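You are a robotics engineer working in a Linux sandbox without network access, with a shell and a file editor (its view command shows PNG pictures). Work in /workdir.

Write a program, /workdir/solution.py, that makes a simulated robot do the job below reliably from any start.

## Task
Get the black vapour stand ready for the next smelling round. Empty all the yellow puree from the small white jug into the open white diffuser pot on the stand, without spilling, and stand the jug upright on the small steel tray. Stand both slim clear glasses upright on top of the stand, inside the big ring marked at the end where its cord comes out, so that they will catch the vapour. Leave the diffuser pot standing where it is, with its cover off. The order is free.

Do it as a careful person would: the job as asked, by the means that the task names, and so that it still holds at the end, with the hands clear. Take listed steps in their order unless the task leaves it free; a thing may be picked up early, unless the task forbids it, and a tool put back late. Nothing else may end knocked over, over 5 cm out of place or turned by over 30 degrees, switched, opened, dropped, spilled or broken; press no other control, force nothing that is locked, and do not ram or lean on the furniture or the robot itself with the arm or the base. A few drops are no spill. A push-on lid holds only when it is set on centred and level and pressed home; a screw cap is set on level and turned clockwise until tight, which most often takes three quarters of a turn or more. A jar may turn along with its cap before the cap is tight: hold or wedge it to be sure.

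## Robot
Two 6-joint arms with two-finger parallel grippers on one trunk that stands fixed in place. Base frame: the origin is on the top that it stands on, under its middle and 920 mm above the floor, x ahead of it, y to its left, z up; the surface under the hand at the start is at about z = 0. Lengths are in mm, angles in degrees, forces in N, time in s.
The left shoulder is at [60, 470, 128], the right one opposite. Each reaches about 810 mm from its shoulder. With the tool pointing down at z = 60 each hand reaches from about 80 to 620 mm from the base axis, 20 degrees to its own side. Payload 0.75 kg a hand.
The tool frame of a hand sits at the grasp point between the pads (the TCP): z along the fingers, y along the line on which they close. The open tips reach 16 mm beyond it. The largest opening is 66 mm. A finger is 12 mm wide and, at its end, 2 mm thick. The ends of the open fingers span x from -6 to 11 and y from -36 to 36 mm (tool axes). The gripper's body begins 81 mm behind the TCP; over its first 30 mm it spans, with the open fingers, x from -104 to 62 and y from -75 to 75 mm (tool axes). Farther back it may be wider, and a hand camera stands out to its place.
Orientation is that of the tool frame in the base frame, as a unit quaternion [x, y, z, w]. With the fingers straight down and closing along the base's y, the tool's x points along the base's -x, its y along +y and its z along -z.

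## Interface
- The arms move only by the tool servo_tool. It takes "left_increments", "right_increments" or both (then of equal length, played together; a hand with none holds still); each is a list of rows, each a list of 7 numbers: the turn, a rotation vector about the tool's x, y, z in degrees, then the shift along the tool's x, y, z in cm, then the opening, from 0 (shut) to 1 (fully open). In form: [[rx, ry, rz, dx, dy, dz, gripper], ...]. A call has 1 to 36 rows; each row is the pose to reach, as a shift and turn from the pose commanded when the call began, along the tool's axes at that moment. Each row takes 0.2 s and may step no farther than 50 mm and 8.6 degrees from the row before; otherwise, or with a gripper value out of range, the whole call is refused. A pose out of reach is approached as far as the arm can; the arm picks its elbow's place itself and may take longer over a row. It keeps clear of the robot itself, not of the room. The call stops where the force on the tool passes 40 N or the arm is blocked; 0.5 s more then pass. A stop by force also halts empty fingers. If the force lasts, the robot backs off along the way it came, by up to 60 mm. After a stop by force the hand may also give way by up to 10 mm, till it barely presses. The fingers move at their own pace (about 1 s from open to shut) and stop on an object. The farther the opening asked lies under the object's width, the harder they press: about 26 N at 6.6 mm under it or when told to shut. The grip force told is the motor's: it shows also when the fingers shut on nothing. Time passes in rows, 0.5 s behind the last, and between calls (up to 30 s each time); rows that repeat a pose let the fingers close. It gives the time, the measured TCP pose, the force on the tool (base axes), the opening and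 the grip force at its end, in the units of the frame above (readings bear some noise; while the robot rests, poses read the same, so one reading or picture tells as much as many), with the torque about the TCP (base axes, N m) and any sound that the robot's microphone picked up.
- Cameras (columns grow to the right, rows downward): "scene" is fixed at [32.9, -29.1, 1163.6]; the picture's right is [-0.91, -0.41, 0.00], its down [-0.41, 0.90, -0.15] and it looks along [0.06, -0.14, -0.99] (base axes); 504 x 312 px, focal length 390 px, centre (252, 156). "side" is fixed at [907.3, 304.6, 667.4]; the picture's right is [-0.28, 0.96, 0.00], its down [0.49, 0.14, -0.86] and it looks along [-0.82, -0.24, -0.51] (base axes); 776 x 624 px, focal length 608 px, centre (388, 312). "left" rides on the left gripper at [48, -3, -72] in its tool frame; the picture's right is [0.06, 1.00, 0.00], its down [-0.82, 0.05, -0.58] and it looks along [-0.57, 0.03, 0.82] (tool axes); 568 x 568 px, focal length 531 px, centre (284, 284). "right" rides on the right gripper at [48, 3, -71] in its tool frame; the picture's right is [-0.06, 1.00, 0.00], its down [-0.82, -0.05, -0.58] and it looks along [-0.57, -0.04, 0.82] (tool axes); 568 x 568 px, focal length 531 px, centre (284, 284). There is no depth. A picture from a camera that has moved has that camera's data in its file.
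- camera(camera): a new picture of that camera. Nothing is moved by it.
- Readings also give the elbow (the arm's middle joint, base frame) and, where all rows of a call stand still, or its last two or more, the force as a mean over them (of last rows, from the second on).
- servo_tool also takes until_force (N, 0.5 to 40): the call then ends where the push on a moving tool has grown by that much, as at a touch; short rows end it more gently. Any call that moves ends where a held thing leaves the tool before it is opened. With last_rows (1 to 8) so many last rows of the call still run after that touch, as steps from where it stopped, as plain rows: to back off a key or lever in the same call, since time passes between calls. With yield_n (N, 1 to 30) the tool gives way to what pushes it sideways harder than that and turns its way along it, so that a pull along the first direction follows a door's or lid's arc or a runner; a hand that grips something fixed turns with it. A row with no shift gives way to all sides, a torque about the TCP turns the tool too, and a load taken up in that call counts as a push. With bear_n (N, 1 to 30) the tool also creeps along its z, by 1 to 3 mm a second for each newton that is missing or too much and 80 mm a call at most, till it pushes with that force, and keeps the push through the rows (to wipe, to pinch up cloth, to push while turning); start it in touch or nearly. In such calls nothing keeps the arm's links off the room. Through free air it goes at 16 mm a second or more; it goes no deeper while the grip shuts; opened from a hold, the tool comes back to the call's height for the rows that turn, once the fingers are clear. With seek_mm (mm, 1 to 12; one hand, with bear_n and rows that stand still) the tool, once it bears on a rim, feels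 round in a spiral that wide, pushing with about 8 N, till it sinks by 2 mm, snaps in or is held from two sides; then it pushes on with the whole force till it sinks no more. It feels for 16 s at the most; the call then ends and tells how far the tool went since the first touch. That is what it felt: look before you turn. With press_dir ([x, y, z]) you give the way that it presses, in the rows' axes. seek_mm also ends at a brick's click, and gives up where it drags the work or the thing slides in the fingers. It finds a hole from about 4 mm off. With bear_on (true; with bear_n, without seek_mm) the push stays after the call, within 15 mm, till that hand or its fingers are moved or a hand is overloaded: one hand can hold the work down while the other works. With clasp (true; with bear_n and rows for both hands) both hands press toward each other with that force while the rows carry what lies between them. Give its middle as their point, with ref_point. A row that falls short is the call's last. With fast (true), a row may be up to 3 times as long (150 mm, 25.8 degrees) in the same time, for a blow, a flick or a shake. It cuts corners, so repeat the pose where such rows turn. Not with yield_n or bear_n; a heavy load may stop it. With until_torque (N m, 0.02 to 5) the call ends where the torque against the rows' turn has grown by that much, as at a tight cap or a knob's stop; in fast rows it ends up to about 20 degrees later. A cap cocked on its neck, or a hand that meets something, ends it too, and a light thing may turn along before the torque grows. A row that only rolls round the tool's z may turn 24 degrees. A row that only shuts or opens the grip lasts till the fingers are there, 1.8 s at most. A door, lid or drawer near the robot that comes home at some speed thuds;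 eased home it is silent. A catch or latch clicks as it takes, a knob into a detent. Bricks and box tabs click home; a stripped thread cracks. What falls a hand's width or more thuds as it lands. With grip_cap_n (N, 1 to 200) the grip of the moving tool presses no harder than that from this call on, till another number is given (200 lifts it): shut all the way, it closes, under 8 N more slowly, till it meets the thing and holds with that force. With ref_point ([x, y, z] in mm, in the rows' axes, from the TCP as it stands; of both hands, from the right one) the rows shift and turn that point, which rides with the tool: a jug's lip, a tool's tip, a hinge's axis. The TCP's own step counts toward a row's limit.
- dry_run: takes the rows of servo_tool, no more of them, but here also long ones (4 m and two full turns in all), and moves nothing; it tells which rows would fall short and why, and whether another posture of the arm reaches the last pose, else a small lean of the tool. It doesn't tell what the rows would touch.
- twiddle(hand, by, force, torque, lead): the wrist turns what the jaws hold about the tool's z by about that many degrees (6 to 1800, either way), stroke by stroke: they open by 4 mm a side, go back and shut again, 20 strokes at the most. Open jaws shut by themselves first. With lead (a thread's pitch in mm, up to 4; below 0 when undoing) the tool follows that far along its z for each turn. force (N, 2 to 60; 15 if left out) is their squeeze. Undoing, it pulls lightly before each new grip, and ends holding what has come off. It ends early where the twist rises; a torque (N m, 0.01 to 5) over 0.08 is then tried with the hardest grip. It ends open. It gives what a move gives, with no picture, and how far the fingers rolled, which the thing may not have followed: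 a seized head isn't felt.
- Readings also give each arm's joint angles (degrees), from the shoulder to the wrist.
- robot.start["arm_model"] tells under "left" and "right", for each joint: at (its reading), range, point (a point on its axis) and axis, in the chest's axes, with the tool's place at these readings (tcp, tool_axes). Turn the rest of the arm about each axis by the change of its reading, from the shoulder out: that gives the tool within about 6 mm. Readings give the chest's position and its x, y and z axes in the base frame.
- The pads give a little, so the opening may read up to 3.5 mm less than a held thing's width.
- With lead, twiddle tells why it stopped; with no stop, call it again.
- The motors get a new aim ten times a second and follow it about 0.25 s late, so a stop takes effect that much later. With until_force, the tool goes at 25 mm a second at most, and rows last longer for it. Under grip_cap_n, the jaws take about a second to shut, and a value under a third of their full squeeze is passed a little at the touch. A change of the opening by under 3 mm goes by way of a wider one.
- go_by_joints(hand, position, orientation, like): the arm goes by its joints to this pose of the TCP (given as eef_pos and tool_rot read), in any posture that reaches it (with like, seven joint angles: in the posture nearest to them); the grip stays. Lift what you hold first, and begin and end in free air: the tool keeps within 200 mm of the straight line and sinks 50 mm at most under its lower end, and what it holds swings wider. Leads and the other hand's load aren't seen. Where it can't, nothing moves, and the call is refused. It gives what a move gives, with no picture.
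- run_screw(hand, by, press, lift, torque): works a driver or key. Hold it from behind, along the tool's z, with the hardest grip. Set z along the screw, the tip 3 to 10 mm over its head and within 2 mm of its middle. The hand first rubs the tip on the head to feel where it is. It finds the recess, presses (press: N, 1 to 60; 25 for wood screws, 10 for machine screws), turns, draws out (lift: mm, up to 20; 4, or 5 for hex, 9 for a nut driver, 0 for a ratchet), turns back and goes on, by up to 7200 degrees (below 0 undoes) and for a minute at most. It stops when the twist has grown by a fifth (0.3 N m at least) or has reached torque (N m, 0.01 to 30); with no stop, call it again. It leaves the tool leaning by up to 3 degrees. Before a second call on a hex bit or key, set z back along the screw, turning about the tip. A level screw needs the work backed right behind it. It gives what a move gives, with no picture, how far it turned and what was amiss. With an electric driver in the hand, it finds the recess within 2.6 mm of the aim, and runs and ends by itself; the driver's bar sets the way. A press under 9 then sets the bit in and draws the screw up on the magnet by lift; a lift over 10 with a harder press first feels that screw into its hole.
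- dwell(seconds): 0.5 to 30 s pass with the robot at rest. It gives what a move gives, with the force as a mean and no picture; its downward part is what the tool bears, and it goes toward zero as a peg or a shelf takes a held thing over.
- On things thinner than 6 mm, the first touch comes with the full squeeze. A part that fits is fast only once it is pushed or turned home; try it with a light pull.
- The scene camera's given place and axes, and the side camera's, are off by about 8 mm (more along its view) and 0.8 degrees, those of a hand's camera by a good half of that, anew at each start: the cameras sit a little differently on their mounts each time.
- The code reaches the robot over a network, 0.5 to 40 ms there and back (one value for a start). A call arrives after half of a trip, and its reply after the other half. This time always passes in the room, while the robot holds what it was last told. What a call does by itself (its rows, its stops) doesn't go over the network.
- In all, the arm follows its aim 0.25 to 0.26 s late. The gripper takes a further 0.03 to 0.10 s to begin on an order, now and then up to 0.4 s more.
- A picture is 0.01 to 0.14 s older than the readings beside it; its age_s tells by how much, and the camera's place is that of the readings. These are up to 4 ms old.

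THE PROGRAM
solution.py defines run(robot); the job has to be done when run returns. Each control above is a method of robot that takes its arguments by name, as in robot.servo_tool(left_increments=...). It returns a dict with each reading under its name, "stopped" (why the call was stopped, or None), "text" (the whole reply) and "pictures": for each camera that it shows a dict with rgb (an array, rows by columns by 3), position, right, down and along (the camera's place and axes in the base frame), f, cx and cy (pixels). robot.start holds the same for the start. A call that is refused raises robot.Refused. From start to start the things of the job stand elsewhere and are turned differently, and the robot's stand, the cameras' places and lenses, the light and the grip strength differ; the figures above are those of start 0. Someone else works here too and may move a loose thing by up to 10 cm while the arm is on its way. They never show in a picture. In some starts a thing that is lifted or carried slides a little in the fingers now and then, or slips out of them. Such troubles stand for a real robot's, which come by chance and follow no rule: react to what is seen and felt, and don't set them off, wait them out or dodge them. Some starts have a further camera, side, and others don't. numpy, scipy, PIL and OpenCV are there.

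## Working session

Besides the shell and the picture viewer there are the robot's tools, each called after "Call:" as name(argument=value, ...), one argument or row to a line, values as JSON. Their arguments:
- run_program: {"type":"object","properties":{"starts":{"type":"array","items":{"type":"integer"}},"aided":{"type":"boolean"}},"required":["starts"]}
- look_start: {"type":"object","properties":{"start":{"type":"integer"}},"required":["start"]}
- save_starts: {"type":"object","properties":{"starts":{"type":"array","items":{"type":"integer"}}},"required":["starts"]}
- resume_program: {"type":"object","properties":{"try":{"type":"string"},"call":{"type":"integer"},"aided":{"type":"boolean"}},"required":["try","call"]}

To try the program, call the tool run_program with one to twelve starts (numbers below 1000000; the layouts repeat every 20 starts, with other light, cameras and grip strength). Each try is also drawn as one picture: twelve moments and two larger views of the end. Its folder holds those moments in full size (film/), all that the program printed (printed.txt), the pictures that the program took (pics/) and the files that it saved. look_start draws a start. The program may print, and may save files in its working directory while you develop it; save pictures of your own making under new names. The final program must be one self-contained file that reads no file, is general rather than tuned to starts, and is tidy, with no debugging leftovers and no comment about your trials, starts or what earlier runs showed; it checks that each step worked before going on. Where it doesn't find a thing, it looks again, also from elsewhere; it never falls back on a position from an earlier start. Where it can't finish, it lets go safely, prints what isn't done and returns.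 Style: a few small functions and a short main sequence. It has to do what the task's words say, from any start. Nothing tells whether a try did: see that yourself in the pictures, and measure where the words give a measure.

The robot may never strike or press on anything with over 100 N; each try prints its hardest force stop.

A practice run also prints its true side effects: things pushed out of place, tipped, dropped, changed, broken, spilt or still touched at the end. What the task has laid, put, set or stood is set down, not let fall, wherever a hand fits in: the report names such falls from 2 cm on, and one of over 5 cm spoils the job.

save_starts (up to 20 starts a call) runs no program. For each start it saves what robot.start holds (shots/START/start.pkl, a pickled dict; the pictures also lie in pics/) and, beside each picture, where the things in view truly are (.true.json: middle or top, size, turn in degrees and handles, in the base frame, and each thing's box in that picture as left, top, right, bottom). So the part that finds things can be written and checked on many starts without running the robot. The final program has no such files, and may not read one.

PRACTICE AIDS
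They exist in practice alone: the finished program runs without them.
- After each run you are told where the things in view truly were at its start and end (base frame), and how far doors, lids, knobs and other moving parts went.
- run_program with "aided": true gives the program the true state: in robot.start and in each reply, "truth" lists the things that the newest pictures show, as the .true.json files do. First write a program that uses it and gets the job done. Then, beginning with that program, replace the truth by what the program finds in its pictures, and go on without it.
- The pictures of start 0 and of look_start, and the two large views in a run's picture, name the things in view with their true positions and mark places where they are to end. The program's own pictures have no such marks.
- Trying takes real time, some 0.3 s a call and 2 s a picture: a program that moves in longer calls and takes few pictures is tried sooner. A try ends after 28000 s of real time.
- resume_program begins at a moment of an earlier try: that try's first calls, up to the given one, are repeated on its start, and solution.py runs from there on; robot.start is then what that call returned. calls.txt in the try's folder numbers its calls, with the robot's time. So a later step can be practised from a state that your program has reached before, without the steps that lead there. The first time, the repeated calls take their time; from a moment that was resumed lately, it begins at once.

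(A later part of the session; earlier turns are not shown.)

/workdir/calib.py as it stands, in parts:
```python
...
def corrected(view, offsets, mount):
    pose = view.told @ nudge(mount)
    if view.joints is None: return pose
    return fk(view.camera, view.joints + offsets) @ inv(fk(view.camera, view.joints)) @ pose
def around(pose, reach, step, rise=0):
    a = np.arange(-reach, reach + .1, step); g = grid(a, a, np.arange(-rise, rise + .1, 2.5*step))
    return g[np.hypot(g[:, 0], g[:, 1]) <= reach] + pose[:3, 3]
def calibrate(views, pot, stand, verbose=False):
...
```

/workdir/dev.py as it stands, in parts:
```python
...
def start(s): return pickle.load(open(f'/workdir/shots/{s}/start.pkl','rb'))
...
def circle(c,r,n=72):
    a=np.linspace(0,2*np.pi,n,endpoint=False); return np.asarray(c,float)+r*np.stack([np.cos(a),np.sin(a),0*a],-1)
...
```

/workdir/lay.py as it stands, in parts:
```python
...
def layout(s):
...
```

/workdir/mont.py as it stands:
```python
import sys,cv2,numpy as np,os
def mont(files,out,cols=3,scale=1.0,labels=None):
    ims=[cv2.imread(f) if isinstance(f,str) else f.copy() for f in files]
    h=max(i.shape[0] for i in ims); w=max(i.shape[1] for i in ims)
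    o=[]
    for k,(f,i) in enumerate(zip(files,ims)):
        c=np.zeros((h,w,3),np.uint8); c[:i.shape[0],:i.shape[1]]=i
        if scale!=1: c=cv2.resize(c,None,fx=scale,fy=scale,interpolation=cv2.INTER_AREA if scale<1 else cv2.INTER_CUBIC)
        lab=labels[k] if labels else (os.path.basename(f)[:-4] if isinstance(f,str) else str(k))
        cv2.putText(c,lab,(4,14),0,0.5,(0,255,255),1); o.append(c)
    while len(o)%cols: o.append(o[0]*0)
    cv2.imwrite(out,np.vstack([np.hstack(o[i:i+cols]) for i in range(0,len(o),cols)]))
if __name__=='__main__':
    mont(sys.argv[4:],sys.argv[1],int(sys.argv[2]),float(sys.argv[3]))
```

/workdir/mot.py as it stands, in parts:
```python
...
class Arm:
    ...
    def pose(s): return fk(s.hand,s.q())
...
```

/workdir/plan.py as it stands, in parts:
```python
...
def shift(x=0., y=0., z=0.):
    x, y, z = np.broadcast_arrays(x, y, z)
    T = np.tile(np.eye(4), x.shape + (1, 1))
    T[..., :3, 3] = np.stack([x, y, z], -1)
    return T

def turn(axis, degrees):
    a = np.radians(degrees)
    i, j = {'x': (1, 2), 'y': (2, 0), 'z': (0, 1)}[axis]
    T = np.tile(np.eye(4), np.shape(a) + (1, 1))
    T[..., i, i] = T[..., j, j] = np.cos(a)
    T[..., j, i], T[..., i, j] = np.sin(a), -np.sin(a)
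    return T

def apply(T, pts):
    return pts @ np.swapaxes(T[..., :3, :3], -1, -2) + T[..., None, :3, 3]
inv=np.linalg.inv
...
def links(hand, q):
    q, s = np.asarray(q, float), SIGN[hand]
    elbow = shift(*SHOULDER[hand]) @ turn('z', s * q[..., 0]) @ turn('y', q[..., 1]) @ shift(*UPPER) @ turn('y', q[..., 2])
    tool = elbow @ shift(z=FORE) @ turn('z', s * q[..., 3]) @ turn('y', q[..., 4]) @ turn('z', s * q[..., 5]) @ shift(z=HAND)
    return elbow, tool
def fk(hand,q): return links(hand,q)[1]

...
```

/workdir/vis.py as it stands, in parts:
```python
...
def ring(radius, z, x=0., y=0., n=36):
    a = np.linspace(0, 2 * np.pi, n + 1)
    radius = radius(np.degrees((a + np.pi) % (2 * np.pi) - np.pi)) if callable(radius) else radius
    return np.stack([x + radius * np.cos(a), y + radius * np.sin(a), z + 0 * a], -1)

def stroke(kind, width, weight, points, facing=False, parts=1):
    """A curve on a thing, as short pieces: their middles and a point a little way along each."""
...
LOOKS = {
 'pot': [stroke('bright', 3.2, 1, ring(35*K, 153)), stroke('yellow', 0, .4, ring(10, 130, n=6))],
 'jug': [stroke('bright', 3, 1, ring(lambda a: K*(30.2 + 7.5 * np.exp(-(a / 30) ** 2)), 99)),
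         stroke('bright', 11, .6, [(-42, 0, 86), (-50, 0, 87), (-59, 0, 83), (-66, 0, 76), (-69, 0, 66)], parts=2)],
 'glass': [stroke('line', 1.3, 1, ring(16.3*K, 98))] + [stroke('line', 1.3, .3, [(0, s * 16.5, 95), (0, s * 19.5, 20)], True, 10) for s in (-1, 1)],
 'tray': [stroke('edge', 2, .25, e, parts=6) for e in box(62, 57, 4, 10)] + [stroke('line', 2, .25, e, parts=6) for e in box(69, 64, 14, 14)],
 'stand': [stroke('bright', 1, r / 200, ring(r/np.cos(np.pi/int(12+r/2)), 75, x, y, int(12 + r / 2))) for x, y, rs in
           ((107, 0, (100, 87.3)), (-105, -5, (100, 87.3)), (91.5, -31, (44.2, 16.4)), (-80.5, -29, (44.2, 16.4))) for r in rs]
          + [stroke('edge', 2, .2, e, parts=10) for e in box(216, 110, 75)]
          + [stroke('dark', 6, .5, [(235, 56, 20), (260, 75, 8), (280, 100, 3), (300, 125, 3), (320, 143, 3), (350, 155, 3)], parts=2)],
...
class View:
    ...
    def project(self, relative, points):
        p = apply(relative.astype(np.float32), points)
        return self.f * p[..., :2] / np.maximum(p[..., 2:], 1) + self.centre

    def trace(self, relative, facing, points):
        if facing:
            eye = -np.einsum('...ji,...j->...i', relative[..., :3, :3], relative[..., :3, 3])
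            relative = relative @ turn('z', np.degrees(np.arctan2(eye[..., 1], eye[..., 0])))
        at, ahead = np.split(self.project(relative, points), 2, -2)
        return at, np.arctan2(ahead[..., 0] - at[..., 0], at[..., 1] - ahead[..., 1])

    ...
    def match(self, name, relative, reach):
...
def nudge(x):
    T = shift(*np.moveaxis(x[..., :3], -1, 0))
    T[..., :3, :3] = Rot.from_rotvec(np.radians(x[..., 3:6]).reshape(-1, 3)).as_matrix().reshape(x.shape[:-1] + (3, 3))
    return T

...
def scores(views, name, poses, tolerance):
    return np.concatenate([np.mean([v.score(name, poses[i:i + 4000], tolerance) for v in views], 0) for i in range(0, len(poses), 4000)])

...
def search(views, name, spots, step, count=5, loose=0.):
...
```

```bash
cd /workdir && OMP_NUM_THREADS=1 python3 cal5.py 2>&1 | awk 'NR%5==0' | cut -c1-170; cat > cal6.py <<'E'
from calib import *
import pickle,sys
np.set_printoptions(precision=2,suppress=True,linewidth=200)
O=[o for o in pickle.load(open('obs.pkl','rb')) if o['q'][1]>-60 and abs(o['q'][0])>1]
arms=sorted({(o['s'],o['h']) for o in O}); S=[0,1,10]
def torques(h,q,load=0):
    # gravity torque of point masses about each joint, roughly
    def U(q):
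        e,t=links(h,q); return .5*e[...,2,3]+.5*apply(e,np.array([[0,0,200.]]))[...,0,2]+.7*apply(t,np.array([[-10,0,-130.]]))[...,0,2]
    return np.array([(U(q+.01*e)-U(q))/np.radians(.01) for e in np.eye(6)])*9.81e-3
for o in O: o['tq']=torques(o['h'],o['q'])
from lay import layout
LY={s:layout(s) for s in S}
# params: geometry 20, sag 6, per start 5, per arm 13
NG=26
def solve(geo,sag,foc):
    spread=np.r_[np.array([2]*6+[.5]*8+[2,.5,0,0,0,0])*geo,np.array([0,.5,.5,2,2,2])*sag,np.tile([.5,.5,.5,.5,.4],3),np.tile([2,2,2,4,4,4,3,3,6,.3,.3,.3,.01*foc],6)]
    def res(x,parts=False):
        out=[];W=[]
        for o in O:
            y=x[:,NG+5*S.index(o['s']):][:,:5]; a=x[:,NG+15+13*arms.index((o['s'],o['h'])):][:,:13]
            th={'pot':LY[o['s']]['pot']@shift(y[:,0],y[:,1],-75+x[:,14]),'stand':LY[o['s']]['stand']@shift(y[:,2],y[:,3])@turn('z',y[:,4])}
            cam=fk(o['h'],o['q']+a[:,:6]-x[:,20:26]*o['tq'])@inv(fk(o['h'],o['q']))@o['told']@nudge(a[:,6:12])
            for n in('stand','pot','fingers'):
                rel=inv(nudge(a[:,6:12]))@inv(o['told'])@fk(o['h'],o['q']) if n=='fingers' else inv(cam)@th[n]
                for k,(fc,pts,nr,tg,w) in enumerate(o['m'][n][:8]):
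                    p=np.split(pts.astype(float),2)[0][None]
                    if n=='stand':
                        c=p.mean(1,keepdims=True); u=(p-c)/np.linalg.norm(p-c,axis=-1,keepdims=True); p=p+u*x[:,6+k,None,None]
                        if k>1: p=p+np.c_[x[:,k//2*2-2:k//2*2],x[:,0]*0][:,None]
                    if n=='pot': c=p.mean(1,keepdims=True); p=p+(p-c)/35*x[:,15,None,None]
                    c=apply(rel,p); uv=o['f']*(1+a[:,12,None,None])*c[...,:2]/c[...,2:]+o['c']
                    out.append((uv*nr).sum(-1)-tg); W.append(w*(w>.1)*(.1 if n=='fingers' else 1))
        return np.hstack(out),np.hstack(W)
    x=np.zeros(len(spread)); probe=np.vstack([x,np.eye(len(x))])*.01
    for sc in(100,30,10,5,3,2,1,1,.7,.7,.7):
        e,w=res((x+probe)*spread); J=(e[1:]-e[0])/.01; w0=w; w=w/(1+(e[0]/sc)**2)
        x-=np.linalg.solve((J*w)@J.T+np.eye(len(x)),(J*w)@e[0]+x)
    x*=spread; print('geo',geo,'sag',sag,'foc',foc,'med',np.median(np.abs(e[0][w0>.2])).round(3),np.percentile(np.abs(e[0][w0>.2]),90).round(2)); print('  ',x[:16],x[20:26]); print('  ',x[NG:NG+15])
    for i,a in enumerate(arms): y=x[NG+15+13*i:][:13]; print('  ',a,y[:12],(100*y[12]).round(2))
for a in((0,0,0),(1,0,0),(1,1,0),(1,0,1),(1,1,1)): solve(*a)
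E
OMP_NUM_THREADS=2 python3 cal6.py
```

```text
0 right [ 64.5  14.6  65.5  11.3 101.1  60.5] [-0.73 -0.35 -0.94 -0.01  0.17 -0.53] mount [ 1.54 -2.89 -0.25] 127 0.13
0 right [ 49.7  16.9  52.8   2.1 110.3 -59.7] [-0.17  0.53 -0.35  0.06  0.04  0.01] mount [ 1.8  -3.28 -0.09] 259 0.31
0 right [ 72.8 -24.6  99.3   0.   99.8  27.7] [ 1.88 -1.42 -1.33 -0.14 -0.29 -0.06] mount [ 1.75 -2.5  -0.54] 153 0.2
0 left [ 57.4 -11.9  98.   -1.6  87.6  -5.2] [-0.62  0.31  0.05  0.03  0.07  0.1 ] mount [ 1.89 -2.1   3.02] 265 0.37
0 left [ 55.8  29.2  44.5 -12.6 111.4 -92.7] [ 2.79  0.24  1.15 -0.02 -0.55  0.08] mount [ 1.68 -4.18  2.34] 183 0.42
0 left [ 82.  -15.4 101.  -10.3  90.6  65. ] [-1.47 -1.3  -0.09 -0.19  0.36  0.02] mount [ 1.15 -2.03  2.91] 211 0.25
1 right [ 46.8  -5.   94.7  15.4  73.5 -52.5] [-0.37  0.04 -0.64 -0.06  0.09  0.14] mount [ 3.48 -1.9   9.86] 172 0.2
1 right [ 44.8  -0.7  91.3  15.7  74.6 -55.5] [-0.79 -0.4  -0.36 -0.08  0.12  0.1 ] mount [ 3.74 -2.81 10.03] 197 0.2
1 right [ 56.2  14.6  61.    4.9  94.9 -42.9] [-0.5   0.81 -0.21  0.04  0.14  0.11] mount [ 3.6  -2.39 10.31] 228 0.29
1 left [ 44.3 -18.3 105.4   9.7  80.9 -34.2] [ 1.61  2.48  0.03  0.3  -0.28 -0.24] mount [ 0.54 -0.59  1.61] 217 0.35
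1 left [  45.6  -12.9   98.3  -16.4   90.3 -101.6] [ 2.14 -1.69 -0.21 -0.33 -0.4  -0.07] mount [ 1.78 -0.54  1.6 ] 206 0.4
1 left [ 59.4   6.5  63.4  -3.4 113.9 -30.6] [ 1.61  3.08 -0.    0.34 -0.33 -0.15] mount [ 0.39 -0.97  1.69] 207 0.37
10 right [ 46.4  -7.6  91.2  17.1  84.7 -25.9] [-2.96  2.09 -2.    0.16  0.26 -0.01] mount [ 3.05 -4.11  3.23] 186 0.26
10 right [ 45.    8.8  72.4   8.8  94.1 -57.7] [-2.68  1.9  -1.89  0.25  0.28 -0.05] mount [ 3.51 -5.03  3.91] 235 0.21
10 right [ 66.7  31.6  40.5  -2.  117.2  -0.4] [ 2.12 -1.14  0.52 -0.2  -0.43 -0.27] mount [ 2.6  -4.25  3.58] 214 0.35
10 left [ 43.5 -16.9  90.4   2.2 104.8 -18. ] [-0.61  1.75 -0.49  0.21  0.13 -0.07] mount [ 0.99 -2.79  3.85] 259 0.43
10 left [  42.6   19.9   51.5   -8.5  107.4 -108.9] [ 0.64 -2.41  0.43 -0.42 -0.12 -0.1 ] mount [-0.12 -3.22  3.55] 214 0.31
10 left [ 68.6  13.1  62.6   1.3 111.5  40.5] [-2.37 -0.7   0.42 -0.14  0.29  0.13] mount [ 1.26 -2.7   4.86] 181 0.55
geo 0 sag 0 foc 0 med 0.597 1.61
   [0. 0. 0. 0. 0. 0. 0. 0. 0. 0. 0. 0. 0. 0. 0. 0.] [0. 0. 0. 0. 0. 0.]
   [-0.66 -1.75  1.09 -0.06 -0.25 -1.67  0.24 -0.66 -1.19  0.02  4.4   0.71 -1.28  3.79  0.25]
   (0, 'left') [-0.46 -0.27  0.21  1.29 -0.38 -5.34  1.39 -2.63 -0.36 -0.04  0.17  0.03] 0.0
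   (0, 'right') [-0.48 -0.06  0.06  0.17  1.01  3.46  1.37 -1.56 -2.82 -0.09 -0.01 -0.05] 0.0
   (1, 'left') [ 0.37 -0.4   0.19 -1.45  1.03  1.91  1.13  0.06 -1.29  0.19  0.12  0.34] 0.0
   (1, 'right') [-0.98 -0.23 -0.    2.68  0.64 -1.26  3.91 -1.67  5.    0.16  0.31  0.18] 0.0
   (10, 'left') [ 0.18 -0.12  0.16 -1.51 -0.7  -1.86  0.76 -1.86  0.97  0.03 -0.46 -0.27] 0.0
   (10, 'right') [-2.53 -0.29  0.35  6.8  -0.97  0.68  3.45 -5.4  -0.17 -0.38 -0.18 -0.35] 0.0
geo 1 sag 0 foc 0 med 0.238 0.74
   [ 0.85  0.69 -0.8   0.09  1.18  0.74 -1.27 -1.19 -1.2  -1.12 -0.53 -0.07 -0.51 -0.08 -0.77 -0.85] [0. 0. 0. 0. 0. 0.]
   [-0.58 -1.03  1.18 -0.88 -0.02 -1.93  1.22 -1.03 -2.24  0.19  4.71  1.74 -1.93  3.68  0.44]
   (0, 'left') [-0.36 -0.1   0.22  1.31 -0.48 -5.45  0.72 -2.24  2.06 -0.1   0.32 -0.17] 0.0
   (0, 'right') [-0.42  0.12 -0.03  0.16  1.08  3.39  1.86 -2.15 -0.53 -0.26 -0.1   0.04] 0.0
   (1, 'left') [ 0.46 -0.2   0.02 -1.42  1.16  1.89  1.53  0.04  1.54  0.19  0.06  0.25] 0.0
   (1, 'right') [-0.92 -0.2   0.03  2.67  0.64 -1.27  4.02 -2.69  8.82 -0.06  0.3   0.29] 0.0
   (10, 'left') [ 0.18  0.14 -0.03 -1.52 -0.56 -2.25 -0.03 -2.03  3.61 -0.04 -0.15 -0.6 ] 0.0
   (10, 'right') [-2.34 -0.19  0.29  6.61 -1.03  0.36  2.77 -5.63  2.99 -0.54 -0.33  0.01] 0.0
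geo 1 sag 1 foc 0 med 0.235 0.69
   [ 0.9  -0.26 -0.67  0.02  1.32 -0.1  -1.28 -1.2  -1.23 -1.15 -0.54 -0.08 -0.53 -0.09 -0.79 -0.84] [ 0.    0.03 -0.09  0.37  0.23 -1.33]
   [-1.37 -0.96  1.1  -1.22 -0.26 -2.7   1.33 -1.15 -2.53 -0.09  3.93  1.88 -2.04  3.4   0.14]
   (0, 'left') [-0.29 -0.42  0.7   1.33 -0.57 -5.42  0.49 -2.16  2.47 -0.06  0.34 -0.19] 0.0
   (0, 'right') [-0.35 -0.17  0.38  0.19  1.02  3.41  1.99 -2.06 -0.13 -0.2  -0.12  0.06] 0.0
   (1, 'left') [ 0.52 -0.39  0.34 -1.4   1.19  1.88  1.38 -0.34  1.89  0.15  0.09  0.22] 0.0
   (1, 'right') [-0.89 -0.52  0.5   2.71  0.55 -1.24  4.13 -2.55  9.45 -0.04  0.3   0.31] 0.0
   (10, 'left') [ 0.24 -0.15  0.35 -1.5  -0.57 -2.22  0.02 -2.12  4.22 -0.01 -0.18 -0.59] 0.0
   (10, 'right') [-2.29 -0.47  0.71  6.64 -1.09  0.29  3.07 -5.61  3.47 -0.53 -0.42  0.15] 0.0
geo 1 sag 0 foc 1 med 0.237 0.74
   [ 0.85  0.66 -0.77  0.09  1.18  0.72 -1.28 -1.2  -1.17 -1.1  -0.54 -0.07 -0.49 -0.08 -0.75 -0.87] [0. 0. 0. 0. 0. 0.]
   [-0.59 -1.05  1.19 -0.88 -0.02 -1.9   1.28 -1.04 -2.22  0.19  4.65  1.68 -1.87  3.64  0.43]
   (0, 'left') [-0.36 -0.1   0.22  1.31 -0.48 -5.42  0.72 -2.25  1.7  -0.1   0.3  -0.15] 0.11
   (0, 'right') [-0.42  0.12 -0.03  0.16  1.08  3.38  1.87 -2.2  -0.48 -0.27 -0.1   0.04] -0.02
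   (1, 'left') [ 0.45 -0.2   0.02 -1.42  1.16  1.88  1.56 -0.11 -0.05  0.16  0.05  0.25] 0.51
   (1, 'right') [-0.92 -0.17  0.01  2.67  0.65 -1.25  4.07 -2.54  9.94 -0.04  0.3   0.26] -0.4
   (10, 'left') [ 0.19  0.14 -0.03 -1.52 -0.56 -2.25 -0.03 -1.97  3.63 -0.04 -0.16 -0.59] -0.02
   (10, 'right') [-2.35 -0.16  0.26  6.62 -1.    0.19  3.04 -5.61  3.79 -0.54 -0.45  0.15] -0.3
geo 1 sag 1 foc 1 med 0.235 0.69
   [ 0.91 -0.26 -0.65  0.02  1.33 -0.09 -1.3  -1.21 -1.22 -1.14 -0.55 -0.07 -0.52 -0.09 -0.8  -0.85] [ 0.    0.02 -0.09  0.37  0.24 -1.3 ]
   [-1.37 -1.03  1.13 -1.22 -0.26 -2.67  1.34 -1.13 -2.51 -0.09  3.92  1.85 -2.02  3.39  0.14]
   (0, 'left') [-0.29 -0.4   0.69  1.33 -0.57 -5.35  0.5  -2.25  1.72 -0.08  0.3  -0.13] 0.25
   (0, 'right') [-0.35 -0.16  0.37  0.19  1.03  3.35  2.01 -2.27 -0.39 -0.24 -0.15  0.11] 0.11
   (1, 'left') [ 0.51 -0.37  0.32 -1.4   1.2   1.89  1.46 -0.42  0.69  0.13  0.07  0.23] 0.38
   (1, 'right') [-0.89 -0.5   0.48  2.71  0.56 -1.19  4.13 -2.57 10.14 -0.04  0.32  0.27] -0.23
   (10, 'left') [ 0.24 -0.14  0.33 -1.5  -0.56 -2.26 -0.02 -2.2   3.92 -0.02 -0.16 -0.62] 0.11
   (10, 'right') [-2.29 -0.44  0.69  6.64 -1.08  0.25  3.15 -5.66  3.73 -0.54 -0.45  0.18] -0.09
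```

```bash
cd /workdir && python3 - <<'E'
s=open('vis.py').read()
s=s.replace("((107, 0, (100, 87.3)), (-105, -5, (100, 87.3)), (91.5, -31, (44.2, 16.4)), (-80.5, -29, (44.2, 16.4)))","((107, 0, (98.75, 86.1)), (-104.15, -4.3, (98.75, 86.1)), (90.7, -30.9, (43.65, 16.3)), (-79.3, -28.3, (43.65, 16.3)))")
s=s.replace("ring(35*K, 153)","ring(34.15*K, 152.2)")
open('vis.py','w').write(s)
E
cat > t4.py <<'E'
from calib import *
import pickle
from dev import *
from lay import layout
np.set_printoptions(precision=2,suppress=True,linewidth=200)
def mk(p,c,r=None):
    v=View(p); v.told=v.pose.copy(); v.camera=c; v.joints=None if r is None else np.delete(r[c+'_joint angles'],2); return v
if __name__=='__main__':
  C={}
  for s in(0,1,10):
    L=pickle.load(open(f'runs/005_start{s}/log.pkl','rb')); o=layout(s); o['pot']=o['pot']@shift(z=-75.)
    for sel in([0,3,6,9,12],[1,4,7,10,13],[2,5,8,11],range(0,14)):
        views=[mk(start(s)['pictures'][c],c) for c in('scene','side')]
        for h in('left','right'):
            E=[e for e in L if e[1]==h]; views+=[mk(E[i][5]['pictures'][h],h,E[i][4]) for i in sel if i<len(E)]
        pot=search(views[:1],'pot',around(o['pot'],60,4),4)[0][1]; stand=search(views[:1],'stand',around(o['stand'],40,8),8)[0][1]
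        things,err=calibrate(views,pot,stand)
        print(s,'pot',things['pot'][:2,3]-o['pot'][:2,3],'stand',(inv(o['stand'])@things['stand'])[:2,3],np.degrees((inv(o['stand'])@things['stand'])[1,0]).round(2),*err['right'])
    C[s]=things,err
    v=views[5]; 
    for k in range(8,13): print(k,np.nanmedian([np.where(f[4]>.2,f[3]-(v.trace(inv(v.pose)@things['stand'],0,f[1])[0]*f[2]).sum(1),np.nan)*np.linalg.norm(v.pose[:3,3]-things['stand'][:3,3])/v.f for v in views[2:] for f in v.match('stand',inv(v.pose)@things['stand'],9)[k:k+1]],0))
  pickle.dump(C,open('C.pkl','wb'))
E
OMP_NUM_THREADS=1 python3 t4.py 2>&1 | grep -v Warn
```

```text
0 pot [-0.1  -1.35] stand [ 1.61 -0.14] -0.05 [-0.47  0.14 -0.09  0.09  1.13  3.48] [ 1.68 -2.98 -0.44 -0.4  -0.03 -0.1 ]
0 pot [-1.23 -1.67] stand [ 1.79 -1.41] -0.04 [-0.38  0.03  0.02  0.14  1.1   3.22] [ 2.31 -3.21 -0.5  -0.33 -0.23  0.19]
0 pot [ 1.19 -2.02] stand [2.25 1.16] -0.1 [-0.57  0.46 -0.69  0.05  1.57  3.08] [ 2.17 -3.62 -0.2  -0.48 -0.32  0.12]
0 pot [-0.73 -1.17] stand [ 1.39 -1.  ] -0.03 [-0.42  0.11 -0.04  0.15  1.12  3.18] [ 2.05 -2.49 -0.48 -0.31 -0.22  0.21]
8 [-0.59 -0.52 -0.5  -0.03 -0.37 -0.1   0.44  0.26  0.43 -0.34]
9 [-1.55 -3.34 -1.19 -1.62 -1.35 -0.92 -1.45 -1.01 -1.56 -0.61]
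10 [-0.91 -0.97 -0.81 -0.67 -0.8  -1.68 -0.56 -0.13 -0.12 -0.34]
11 [-1.   -1.45 -1.05 -0.62 -1.26 -1.09 -1.03 -0.78 -0.63 -0.89]
12 [ 4.    2.61  0.15  1.18 -0.35  1.4  -2.05 -2.3  -0.31  0.7 ]
1 pot [-2.18  2.67] stand [-2.33 -2.62] 0.21 [-0.84 -0.24  0.11  2.7   0.54 -0.9 ] [ 3.45 -1.99  9.44  0.    0.5   0.04]
1 pot [-3.92  2.02] stand [-1.45 -4.18] 0.18 [-0.85 -0.23  0.08  2.78  0.65 -1.2 ] [ 5.43 -1.83  8.73  0.05  0.17  0.28]
1 pot [-1.68  0.91] stand [-0.87 -2.45] 0.27 [-1.02 -0.34  0.19  2.7   0.59 -1.06] [ 2.99 -2.81  9.58 -0.08  0.64 -0.02]
1 pot [-2.45  1.2 ] stand [-0.91 -2.67] 0.17 [-0.87 -0.18  0.    2.66  0.68 -0.66] [ 3.79 -2.93  8.46 -0.09  0.6  -0.19]
8 [-0.72 -0.44 -0.14  0.35 -0.06  0.1   0.18  0.87  0.28  0.16]
9 [ 0.19 -4.82 -1.03 -0.76 -0.56 -0.09 -1.13 -1.2  -1.63 -1.39]
10 [-0.6  -0.96 -0.13 -0.83 -1.02 -0.31 -0.41 -0.67 -0.61  0.25]
11 [ 1.46 -1.24 -1.1  -0.6  -0.93 -0.68 -0.68 -0.68 -0.21 -0.39]
12 [ 2.86  3.34  2.38  2.69  1.61 -1.15 -2.41 -2.59 -0.67  1.1 ]
10 pot [4.35 2.48] stand [-2.34  3.22] 0.48 [-2.2  -0.5   0.61  6.48 -1.14  0.26] [ 2.43 -4.51  3.3  -0.48 -0.36  0.21]
10 pot [6.7  3.45] stand [-3.6   5.35] 0.51 [-2.44 -0.18  0.26  6.62 -1.19 -0.25] [ 2.33 -5.08  4.18 -0.49 -0.5   0.41]
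10 pot [5.19 3.62] stand [-3.51  3.7 ] 0.59 [-2.24 -0.18  0.12  6.57 -1.07  0.01] [ 3.24 -5.2   3.93 -0.4  -0.6   0.22]
10 pot [5.93 2.63] stand [-2.69  4.68] 0.49 [-2.39 -0.1   0.18  6.6  -1.04  0.35] [ 2.63 -5.34  3.04 -0.55 -0.32 -0.04]
8 [-0.67 -0.24 -0.13  0.28 -0.33  0.28  0.13  0.49  0.47  0.7 ]
9 [-0.29 -5.2  -1.22 -1.43 -0.62 -0.89 -0.76 -0.98 -1.98 -0.82]
10 [-1.82 -0.62 -0.52 -0.54 -0.61 -0.42 -0.56 -0.2  -0.34  0.04]
11 [-2.34 -1.18 -1.29 -0.97 -0.89 -0.78 -0.6  -0.19 -0.3  -0.81]
12 [ 4.5   3.38  1.78 -1.4   2.82 -1.04 -1.83 -1.87 -0.4   0.68]
```

```bash
cd /workdir && sed -i 's/box(216, 110, 75)/box(215.5, 109, 75)/' vis.py && cat > t5.py <<'E'
from t4 import *
C=pickle.load(open('C.pkl','rb'))
def views():
    out=[]
    for k,e in enumerate(pickle.load(open('runs/004_start0/log.pkl','rb'))):
        h,p=list(e[3]['pictures'].items())[0]; out.append((0,'4.%d'%k,mk(p,h,e[2])))
    for k,e in enumerate(pickle.load(open('runs/006_start0/log.pkl','rb'))):
        if k>9: out.append((0,'6.%d'%k,mk(e[3]['pictures'][e[1]],e[1],e[2])))
    for s in(0,1,10):
      for k,e in enumerate(pickle.load(open(f'runs/005_start{s}/log.pkl','rb'))): out.append((s,'5.%d.%d'%(s,k),mk(e[5]['pictures'][e[1]],e[1],e[4])))
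    for s,n,v in out: v.pose=corrected(v,*C[s][1][v.camera])
    return out
def overlay(v,name,pose,im,col=(0,255,0)):
    for st in LOOKS[name]:
        for u in v.trace(inv(v.pose)@pose,st[3],st[4])[0]:
            if np.abs(u).max()<3000: cv2.circle(im,(int(u[0]+.5),int(u[1]+.5)),1,col,-1)
if __name__=='__main__':
  import sys
  name=sys.argv[1]; ims=[]; lab=[]
  for s,n,v in views():
    o=layout(s); T=[o[k] for k in o if k.startswith(name)]
    for t in T:
        u=v.project(inv(v.pose)@t,np.array([[0,0,{'tray':5}.get(name,98.)]]))[0]; d=np.linalg.norm(v.pose[:3,3]-t[:3,3])
        if u.min()<25 or u.max()>540 or (u[1]>200 and abs(u[0]-284)>190) or v.pose[2,3]<130 or d>520: continue
        step={'glass':2.5,'jug':5,'tray':8}[name]
        f=search([v],name,around(t,110,step),step,6); out=[]
        im=np.uint8(255*(v.rgb[...,::-1]/255)**.7).copy(); overlay(v,name,f[0][1],im); ims.append(im); lab.append(n+' %.2f'%f[0][0])
        for sc,p in f[:4]:
            dd=[np.linalg.norm(p[:3,3]-t[:3,3]) for t in T]; k=np.argmin(dd); E=inv(T[k])@p
            out.append('%.2f'%sc+('*(%.1f,%.1f,%d)'%(*(p-T[k])[:2,3],np.degrees(np.arctan2(E[1,0],E[0,0]))) if dd[k]<25 else ''))
        print(n,int(d),*out)
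    v.cache={}
  mont(ims[:20],'v/a.png',5,.66,lab)
E
OMP_NUM_THREADS=1 python3 t5.py jug;  OMP_NUM_THREADS=1 python3 t5.py tray; OMP_NUM_THREADS=1 python3 t5.py glass
```

```text
4.0 282 0.44*(-0.4,1.2,-2) 0.29 0.26 0.26
4.1 233 0.33*(-0.5,1.2,-1) 0.26 0.25 0.25
4.2 228 0.41*(0.6,2.0,-2) 0.27 0.18 0.15
4.3 297 0.42*(-2.5,0.3,2) 0.27 0.26*(-10.2,-15.0,16) 0.24
4.4 265 0.43*(-4.3,0.9,1) 0.29*(-2.1,8.0,-5) 0.27*(-0.5,0.1,1) 0.25*(-9.8,-17.1,20)
6.15 290 0.42*(-3.0,-3.4,0) 0.23*(-14.0,-20.7,0) 0.19 0.18*(20.0,-11.3,0)
5.0.10 407 0.31*(-0.8,0.7,0) 0.17 0.10 0.09
4.0 359 0.35*(-1.3,-0.6,0) 0.21*(-1.3,-5.6,0) 0.10*(-1.3,11.8,0) 0.09
4.5 397 0.31*(-0.7,-0.2,0) 0.14 0.10 0.09*(-4.6,14.7,0)
4.6 267 0.44*(-0.7,0.4,0) 0.08 0.07 0.05
4.6 384 0.33*(-0.3,1.1,0) 0.20*(0.5,7.9,0) 0.16*(0.4,-5.5,0) 0.11
4.7 251 0.51*(-0.4,0.2,0) 0.19*(1.1,7.3,0) 0.14 0.12
4.7 330 0.50*(0.1,0.6,0) 0.14 0.11 0.10
4.10 409 0.33*(-1.4,-1.9,0) 0.15 0.14 0.12
4.10 287 0.39*(-0.3,-1.4,0) 0.17 0.12 0.09
4.11 394 0.23 0.21*(-1.7,-3.6,0) 0.17 0.15*(-1.3,0.6,0)
5.10.0 419 0.34*(5.3,1.4,0) 0.17 0.13 0.13
5.10.2 344 0.44*(5.8,1.4,0) 0.22 0.19 0.17
5.10.4 368 0.29*(5.6,2.6,0) 0.15 0.11 0.11
5.10.8 417 0.43*(6.0,1.8,0) 0.23*(7.1,-2.9,0) 0.22 0.17
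5.10.9 371 0.39*(5.8,2.5,0) 0.17 0.11 0.11
5.10.11 392 0.49*(6.1,1.9,0) 0.17 0.16 0.15
```

View /workdir/v/a.png

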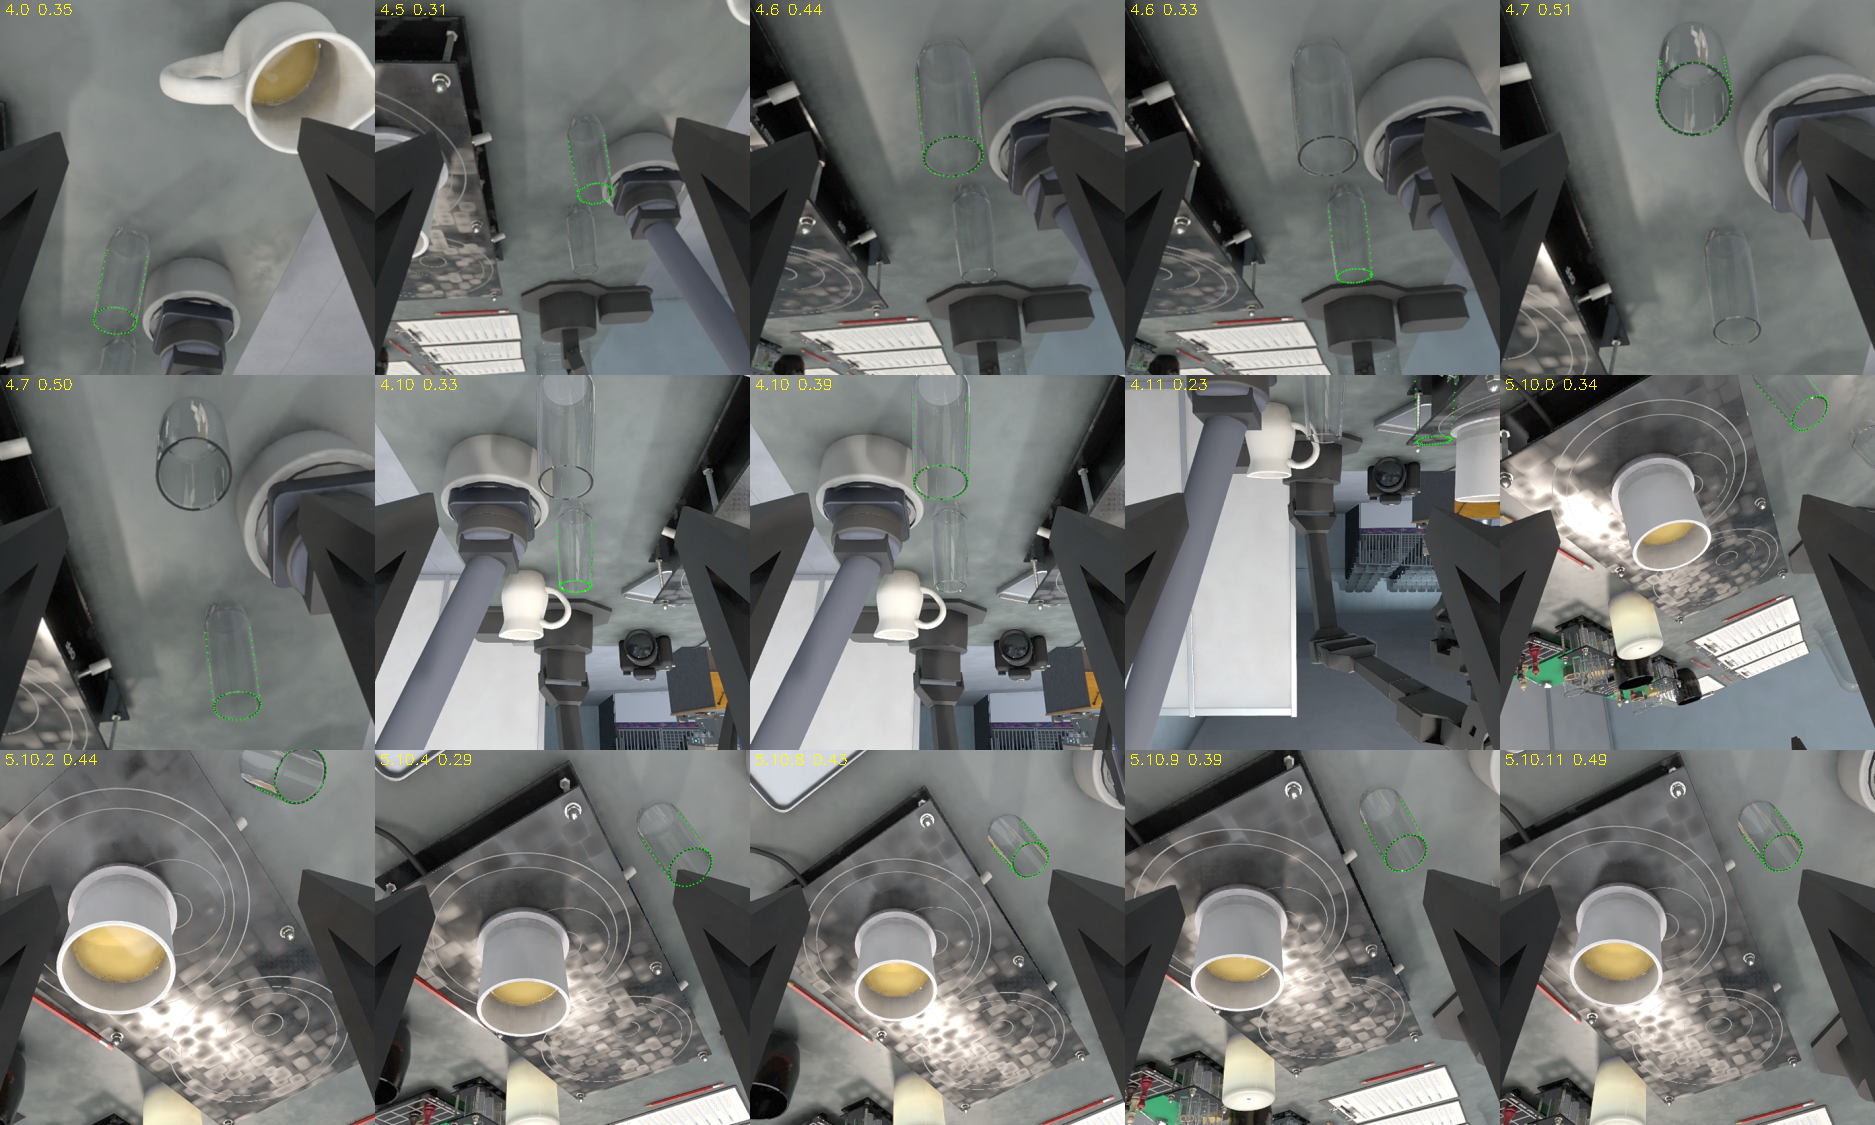

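```bash
cd /workdir && cat > t6.py <<'E'
from t5 import *
V=[(n,v) for s,n,v in views() if n in('4.0','4.1','4.2','4.3','4.4','6.15','6.14','4.10')]
J=layout(0)['jug']
vs=[v for n,v in V]
P=J@nudge(fit([(v,'jug') for v in vs],lambda x:[inv(v.pose)@J@nudge(x) for v in vs],np.array([5,5,3,0,0,5.]),(8,6,4,3)))
print(P[:3,3]-J[:3,3],np.degrees((inv(J)@P)[1,0]))
ims=[]
for n,v in V:
    u=v.project(inv(v.pose)@P,np.array([[-20,0,60.]]))[0]; d=np.linalg.norm(v.pose[:3,3]-P[:3,3]-[0,0,60]); k=3.0*d/200*.55
    M=np.float32([[k,0,235-k*u[0]],[0,k,235-k*u[1]]]); im=cv2.warpAffine(v.rgb[...,::-1].copy(),M,(470,470),flags=cv2.INTER_CUBIC)
    for st in LOOKS['jug']:
        for w in v.trace(inv(v.pose)@P,st[3],st[4])[0]: cv2.circle(im,tuple(np.int32(M@np.r_[w,1]+.5).tolist()),1,(0,0,255),-1)
    ims.append(im); print(n,scores([v],'jug',P[None],0))
mont(ims,'v/a.png',4,1,[n for n,v in V])
E
OMP_NUM_THREADS=1 python3 t6.py
```

```text
[-0.22 -0.01  1.3 ] 1.0824911198600347
4.0 [0.43]
4.1 [0.27]
4.2 [0.33]
4.3 [0.4]
4.4 [0.39]
4.10 [0.27]
6.14 [0.33]
6.15 [0.]
```

View /workdir/v/a.png

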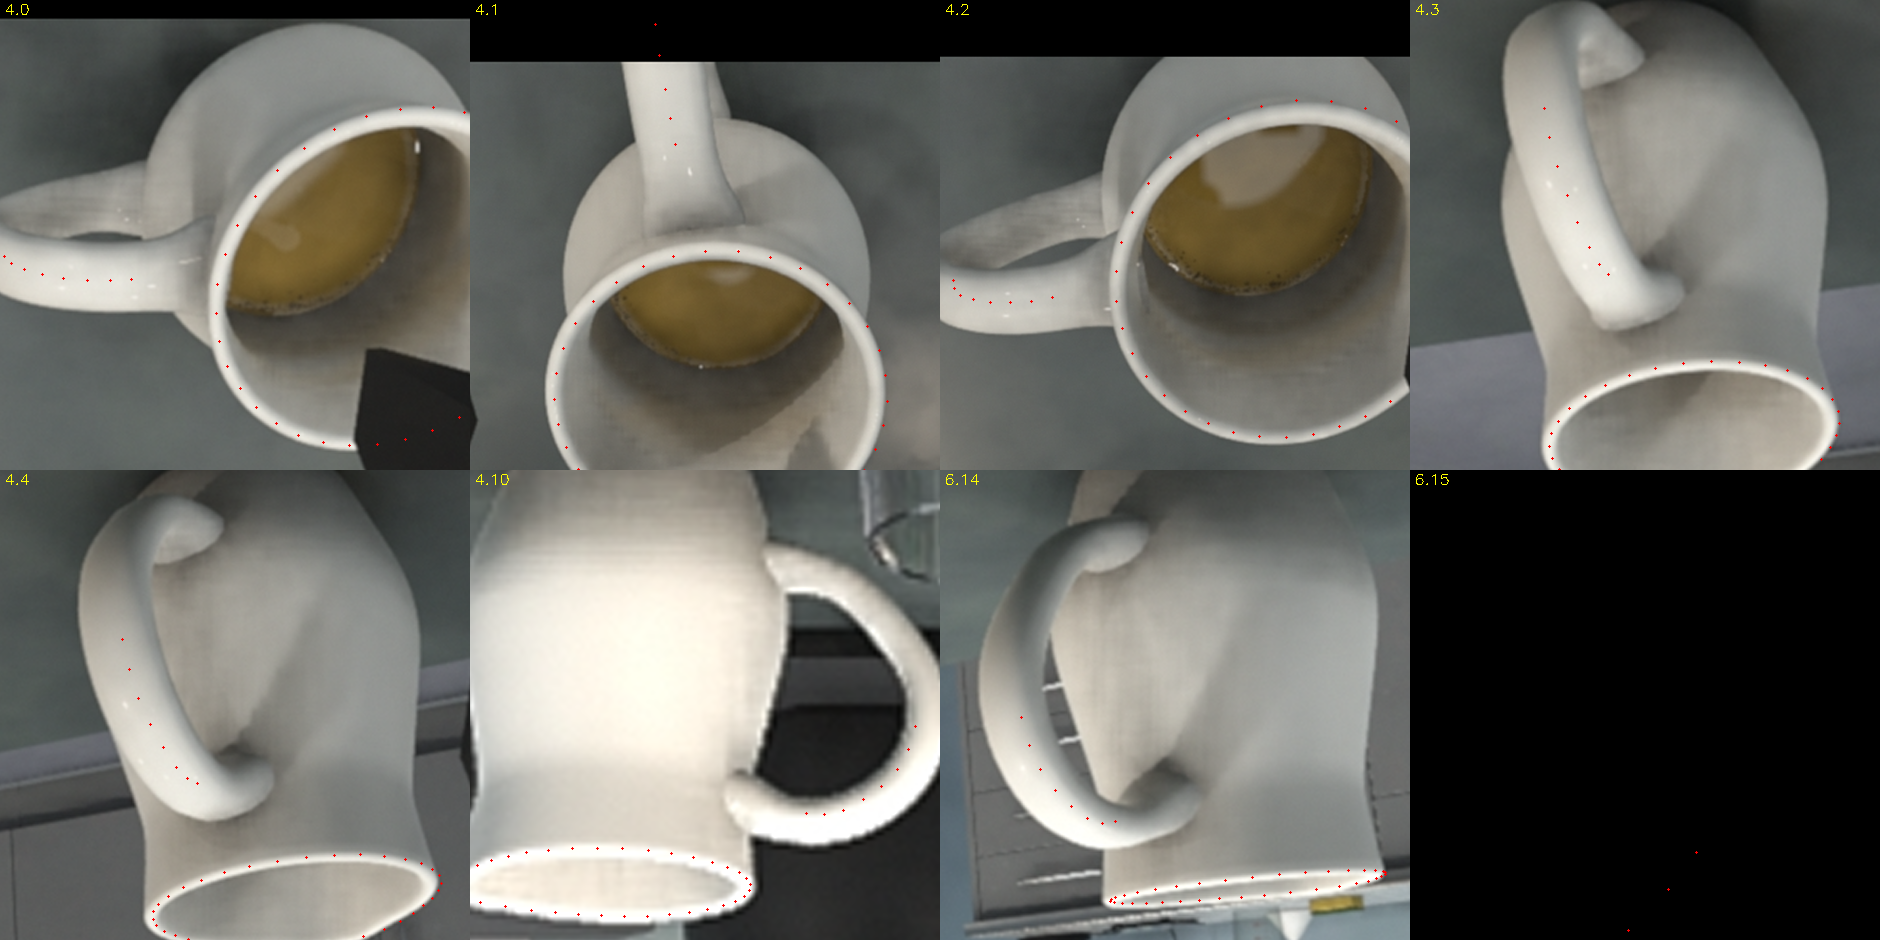

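```bash
cd /workdir && cat > t7.py <<'E'
from t5 import *
from scipy.interpolate import CubicSpline
V=[(n,v) for s,n,v in views() if n in('4.0','4.1','4.2','4.3','4.4','6.14','4.10','4.11')]
J=[layout(0)['jug']]*len(V)
for e in pickle.load(open('runs/007_start1/log.pkl','rb'))[:3]:
    v=mk(e[3]['pictures']['right'],'right',e[2]); v.pose=corrected(v,*C[1][1]['right']); V.append((e[0],v)); J.append(layout(1)['jug']@turn('z',0.))
kn=np.array([0,10,20,30,45,60,90,180.])
H0=np.array([(-40,86),(-50,88),(-60,85),(-68,78),(-72,68),(-71,58),(-66,47),(-58,37),(-48,30.)])
g0=np.r_[30.2+7.5*np.exp(-(kn/30)**2),99,99,np.zeros(len(H0))]
def model(g):
    a=np.arange(-180,181,7.5); r=np.interp(np.abs(a),kn,g[:8]); z=np.interp(np.abs(a),[0,45],g[8:10])
    t=np.gradient(H0,axis=0); nr=t[:,::-1]*[1,-1]/np.linalg.norm(t,axis=1,keepdims=True); H=H0+nr*g[10:,None]
    return [stroke('bright',3,1,np.c_[r*np.cos(np.radians(a)),r*np.sin(np.radians(a)),z]),stroke('bright',10,.6,np.c_[H[:,0],0*H[:,0],H[:,1]],parts=2)],H
x=np.zeros(len(g0)+6); spread=np.r_[np.full(len(g0),2.),1,1,2,4,4,2]
def pose(i,x): y=x[-6:-3] if i<len(V)-3 else x[-3:]; return shift(y[0],y[1])@J[i]@turn('z',y[2])
for reach in(14,10,8,6,5,4,4):
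    LOOKS['jug']=model(g0+x[:-6])[0]
    M=[v.match('jug',inv(v.pose)@pose(i,x),reach*(2 if i>=len(V)-3 else 1)) for i,(n,v) in enumerate(V)]
    def res(x):
        m=model(g0+x[:-6])[0]
        return np.hstack([((v.trace(inv(v.pose)@pose(i,x),0,st[4])[0]*f[2]).sum(1)-f[3])*np.linalg.norm(v.pose[:3,3]-J[i][:3,3]-[0,0,80])/v.f*2 for i,(n,v) in enumerate(V) for st,f in zip(m,M[i])])
    w0=np.hstack([f[4] for m in M for f in m])
    for k in range(3):
        e=res(x); Jc=np.array([(res(x+.05*d)-e)/.05 for d in np.eye(len(x))]); w=w0/(1+(e/(reach/3))**2)
        x=x-np.linalg.solve((Jc*w)@Jc.T+np.diag(spread**-2),(Jc*w)@e+x/spread**2)
print((g0+x[:-6])[:10],model(g0+x[:-6])[1].round(1).tolist(),x[-6:])
LOOKS['jug']=model(g0+x[:-6])[0]; ims=[]
for i,(n,v) in enumerate(V):
    P=pose(i,x)
    u=v.project(inv(v.pose)@P,np.array([[-20,0,70.]]))[0]; d=np.linalg.norm(v.pose[:3,3]-P[:3,3]-[0,0,60]); k=3.0*d/200*.4
    M=np.float32([[k,0,235-k*u[0]],[0,k,235-k*u[1]]]); im=cv2.warpAffine(v.rgb[...,::-1].copy(),M,(470,470),flags=cv2.INTER_CUBIC)
    for st in LOOKS['jug']:
        for w in v.trace(inv(v.pose)@P,st[3],st[4])[0]: cv2.circle(im,tuple(np.int32(M@np.r_[w,1]+.5).tolist()),1,(0,0,255),-1)
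    ims.append(im); print(n,scores([v],'jug',P[None],0),end=' ')
mont(ims,'v/a.png',4,1,[n for n,v in V])
E
OMP_NUM_THREADS=1 python3 t7.py
```

```text
[ 37.06  35.18  31.95  29.59  28.73  29.06  28.96  30.15  99.99 100.35] [[-39.3, 89.3], [-50.1, 90.1], [-60.7, 86.2], [-68.4, 78.3], [-71.5, 67.9], [-69.7, 58.4], [-63.8, 48.4], [-56.2, 38.9], [-46.2, 32.6]] [ 0.18  0.64 -0.05 -0.17  0.04  0.54]
4.0 [0.37] 4.1 [0.39] 4.2 [0.45] 4.3 [0.41] 4.4 [0.33] 4.10 [0.36] 4.11 [0.36] 6.14 [0.31] pre [0.24] near [0.08] at [0.01] 
```

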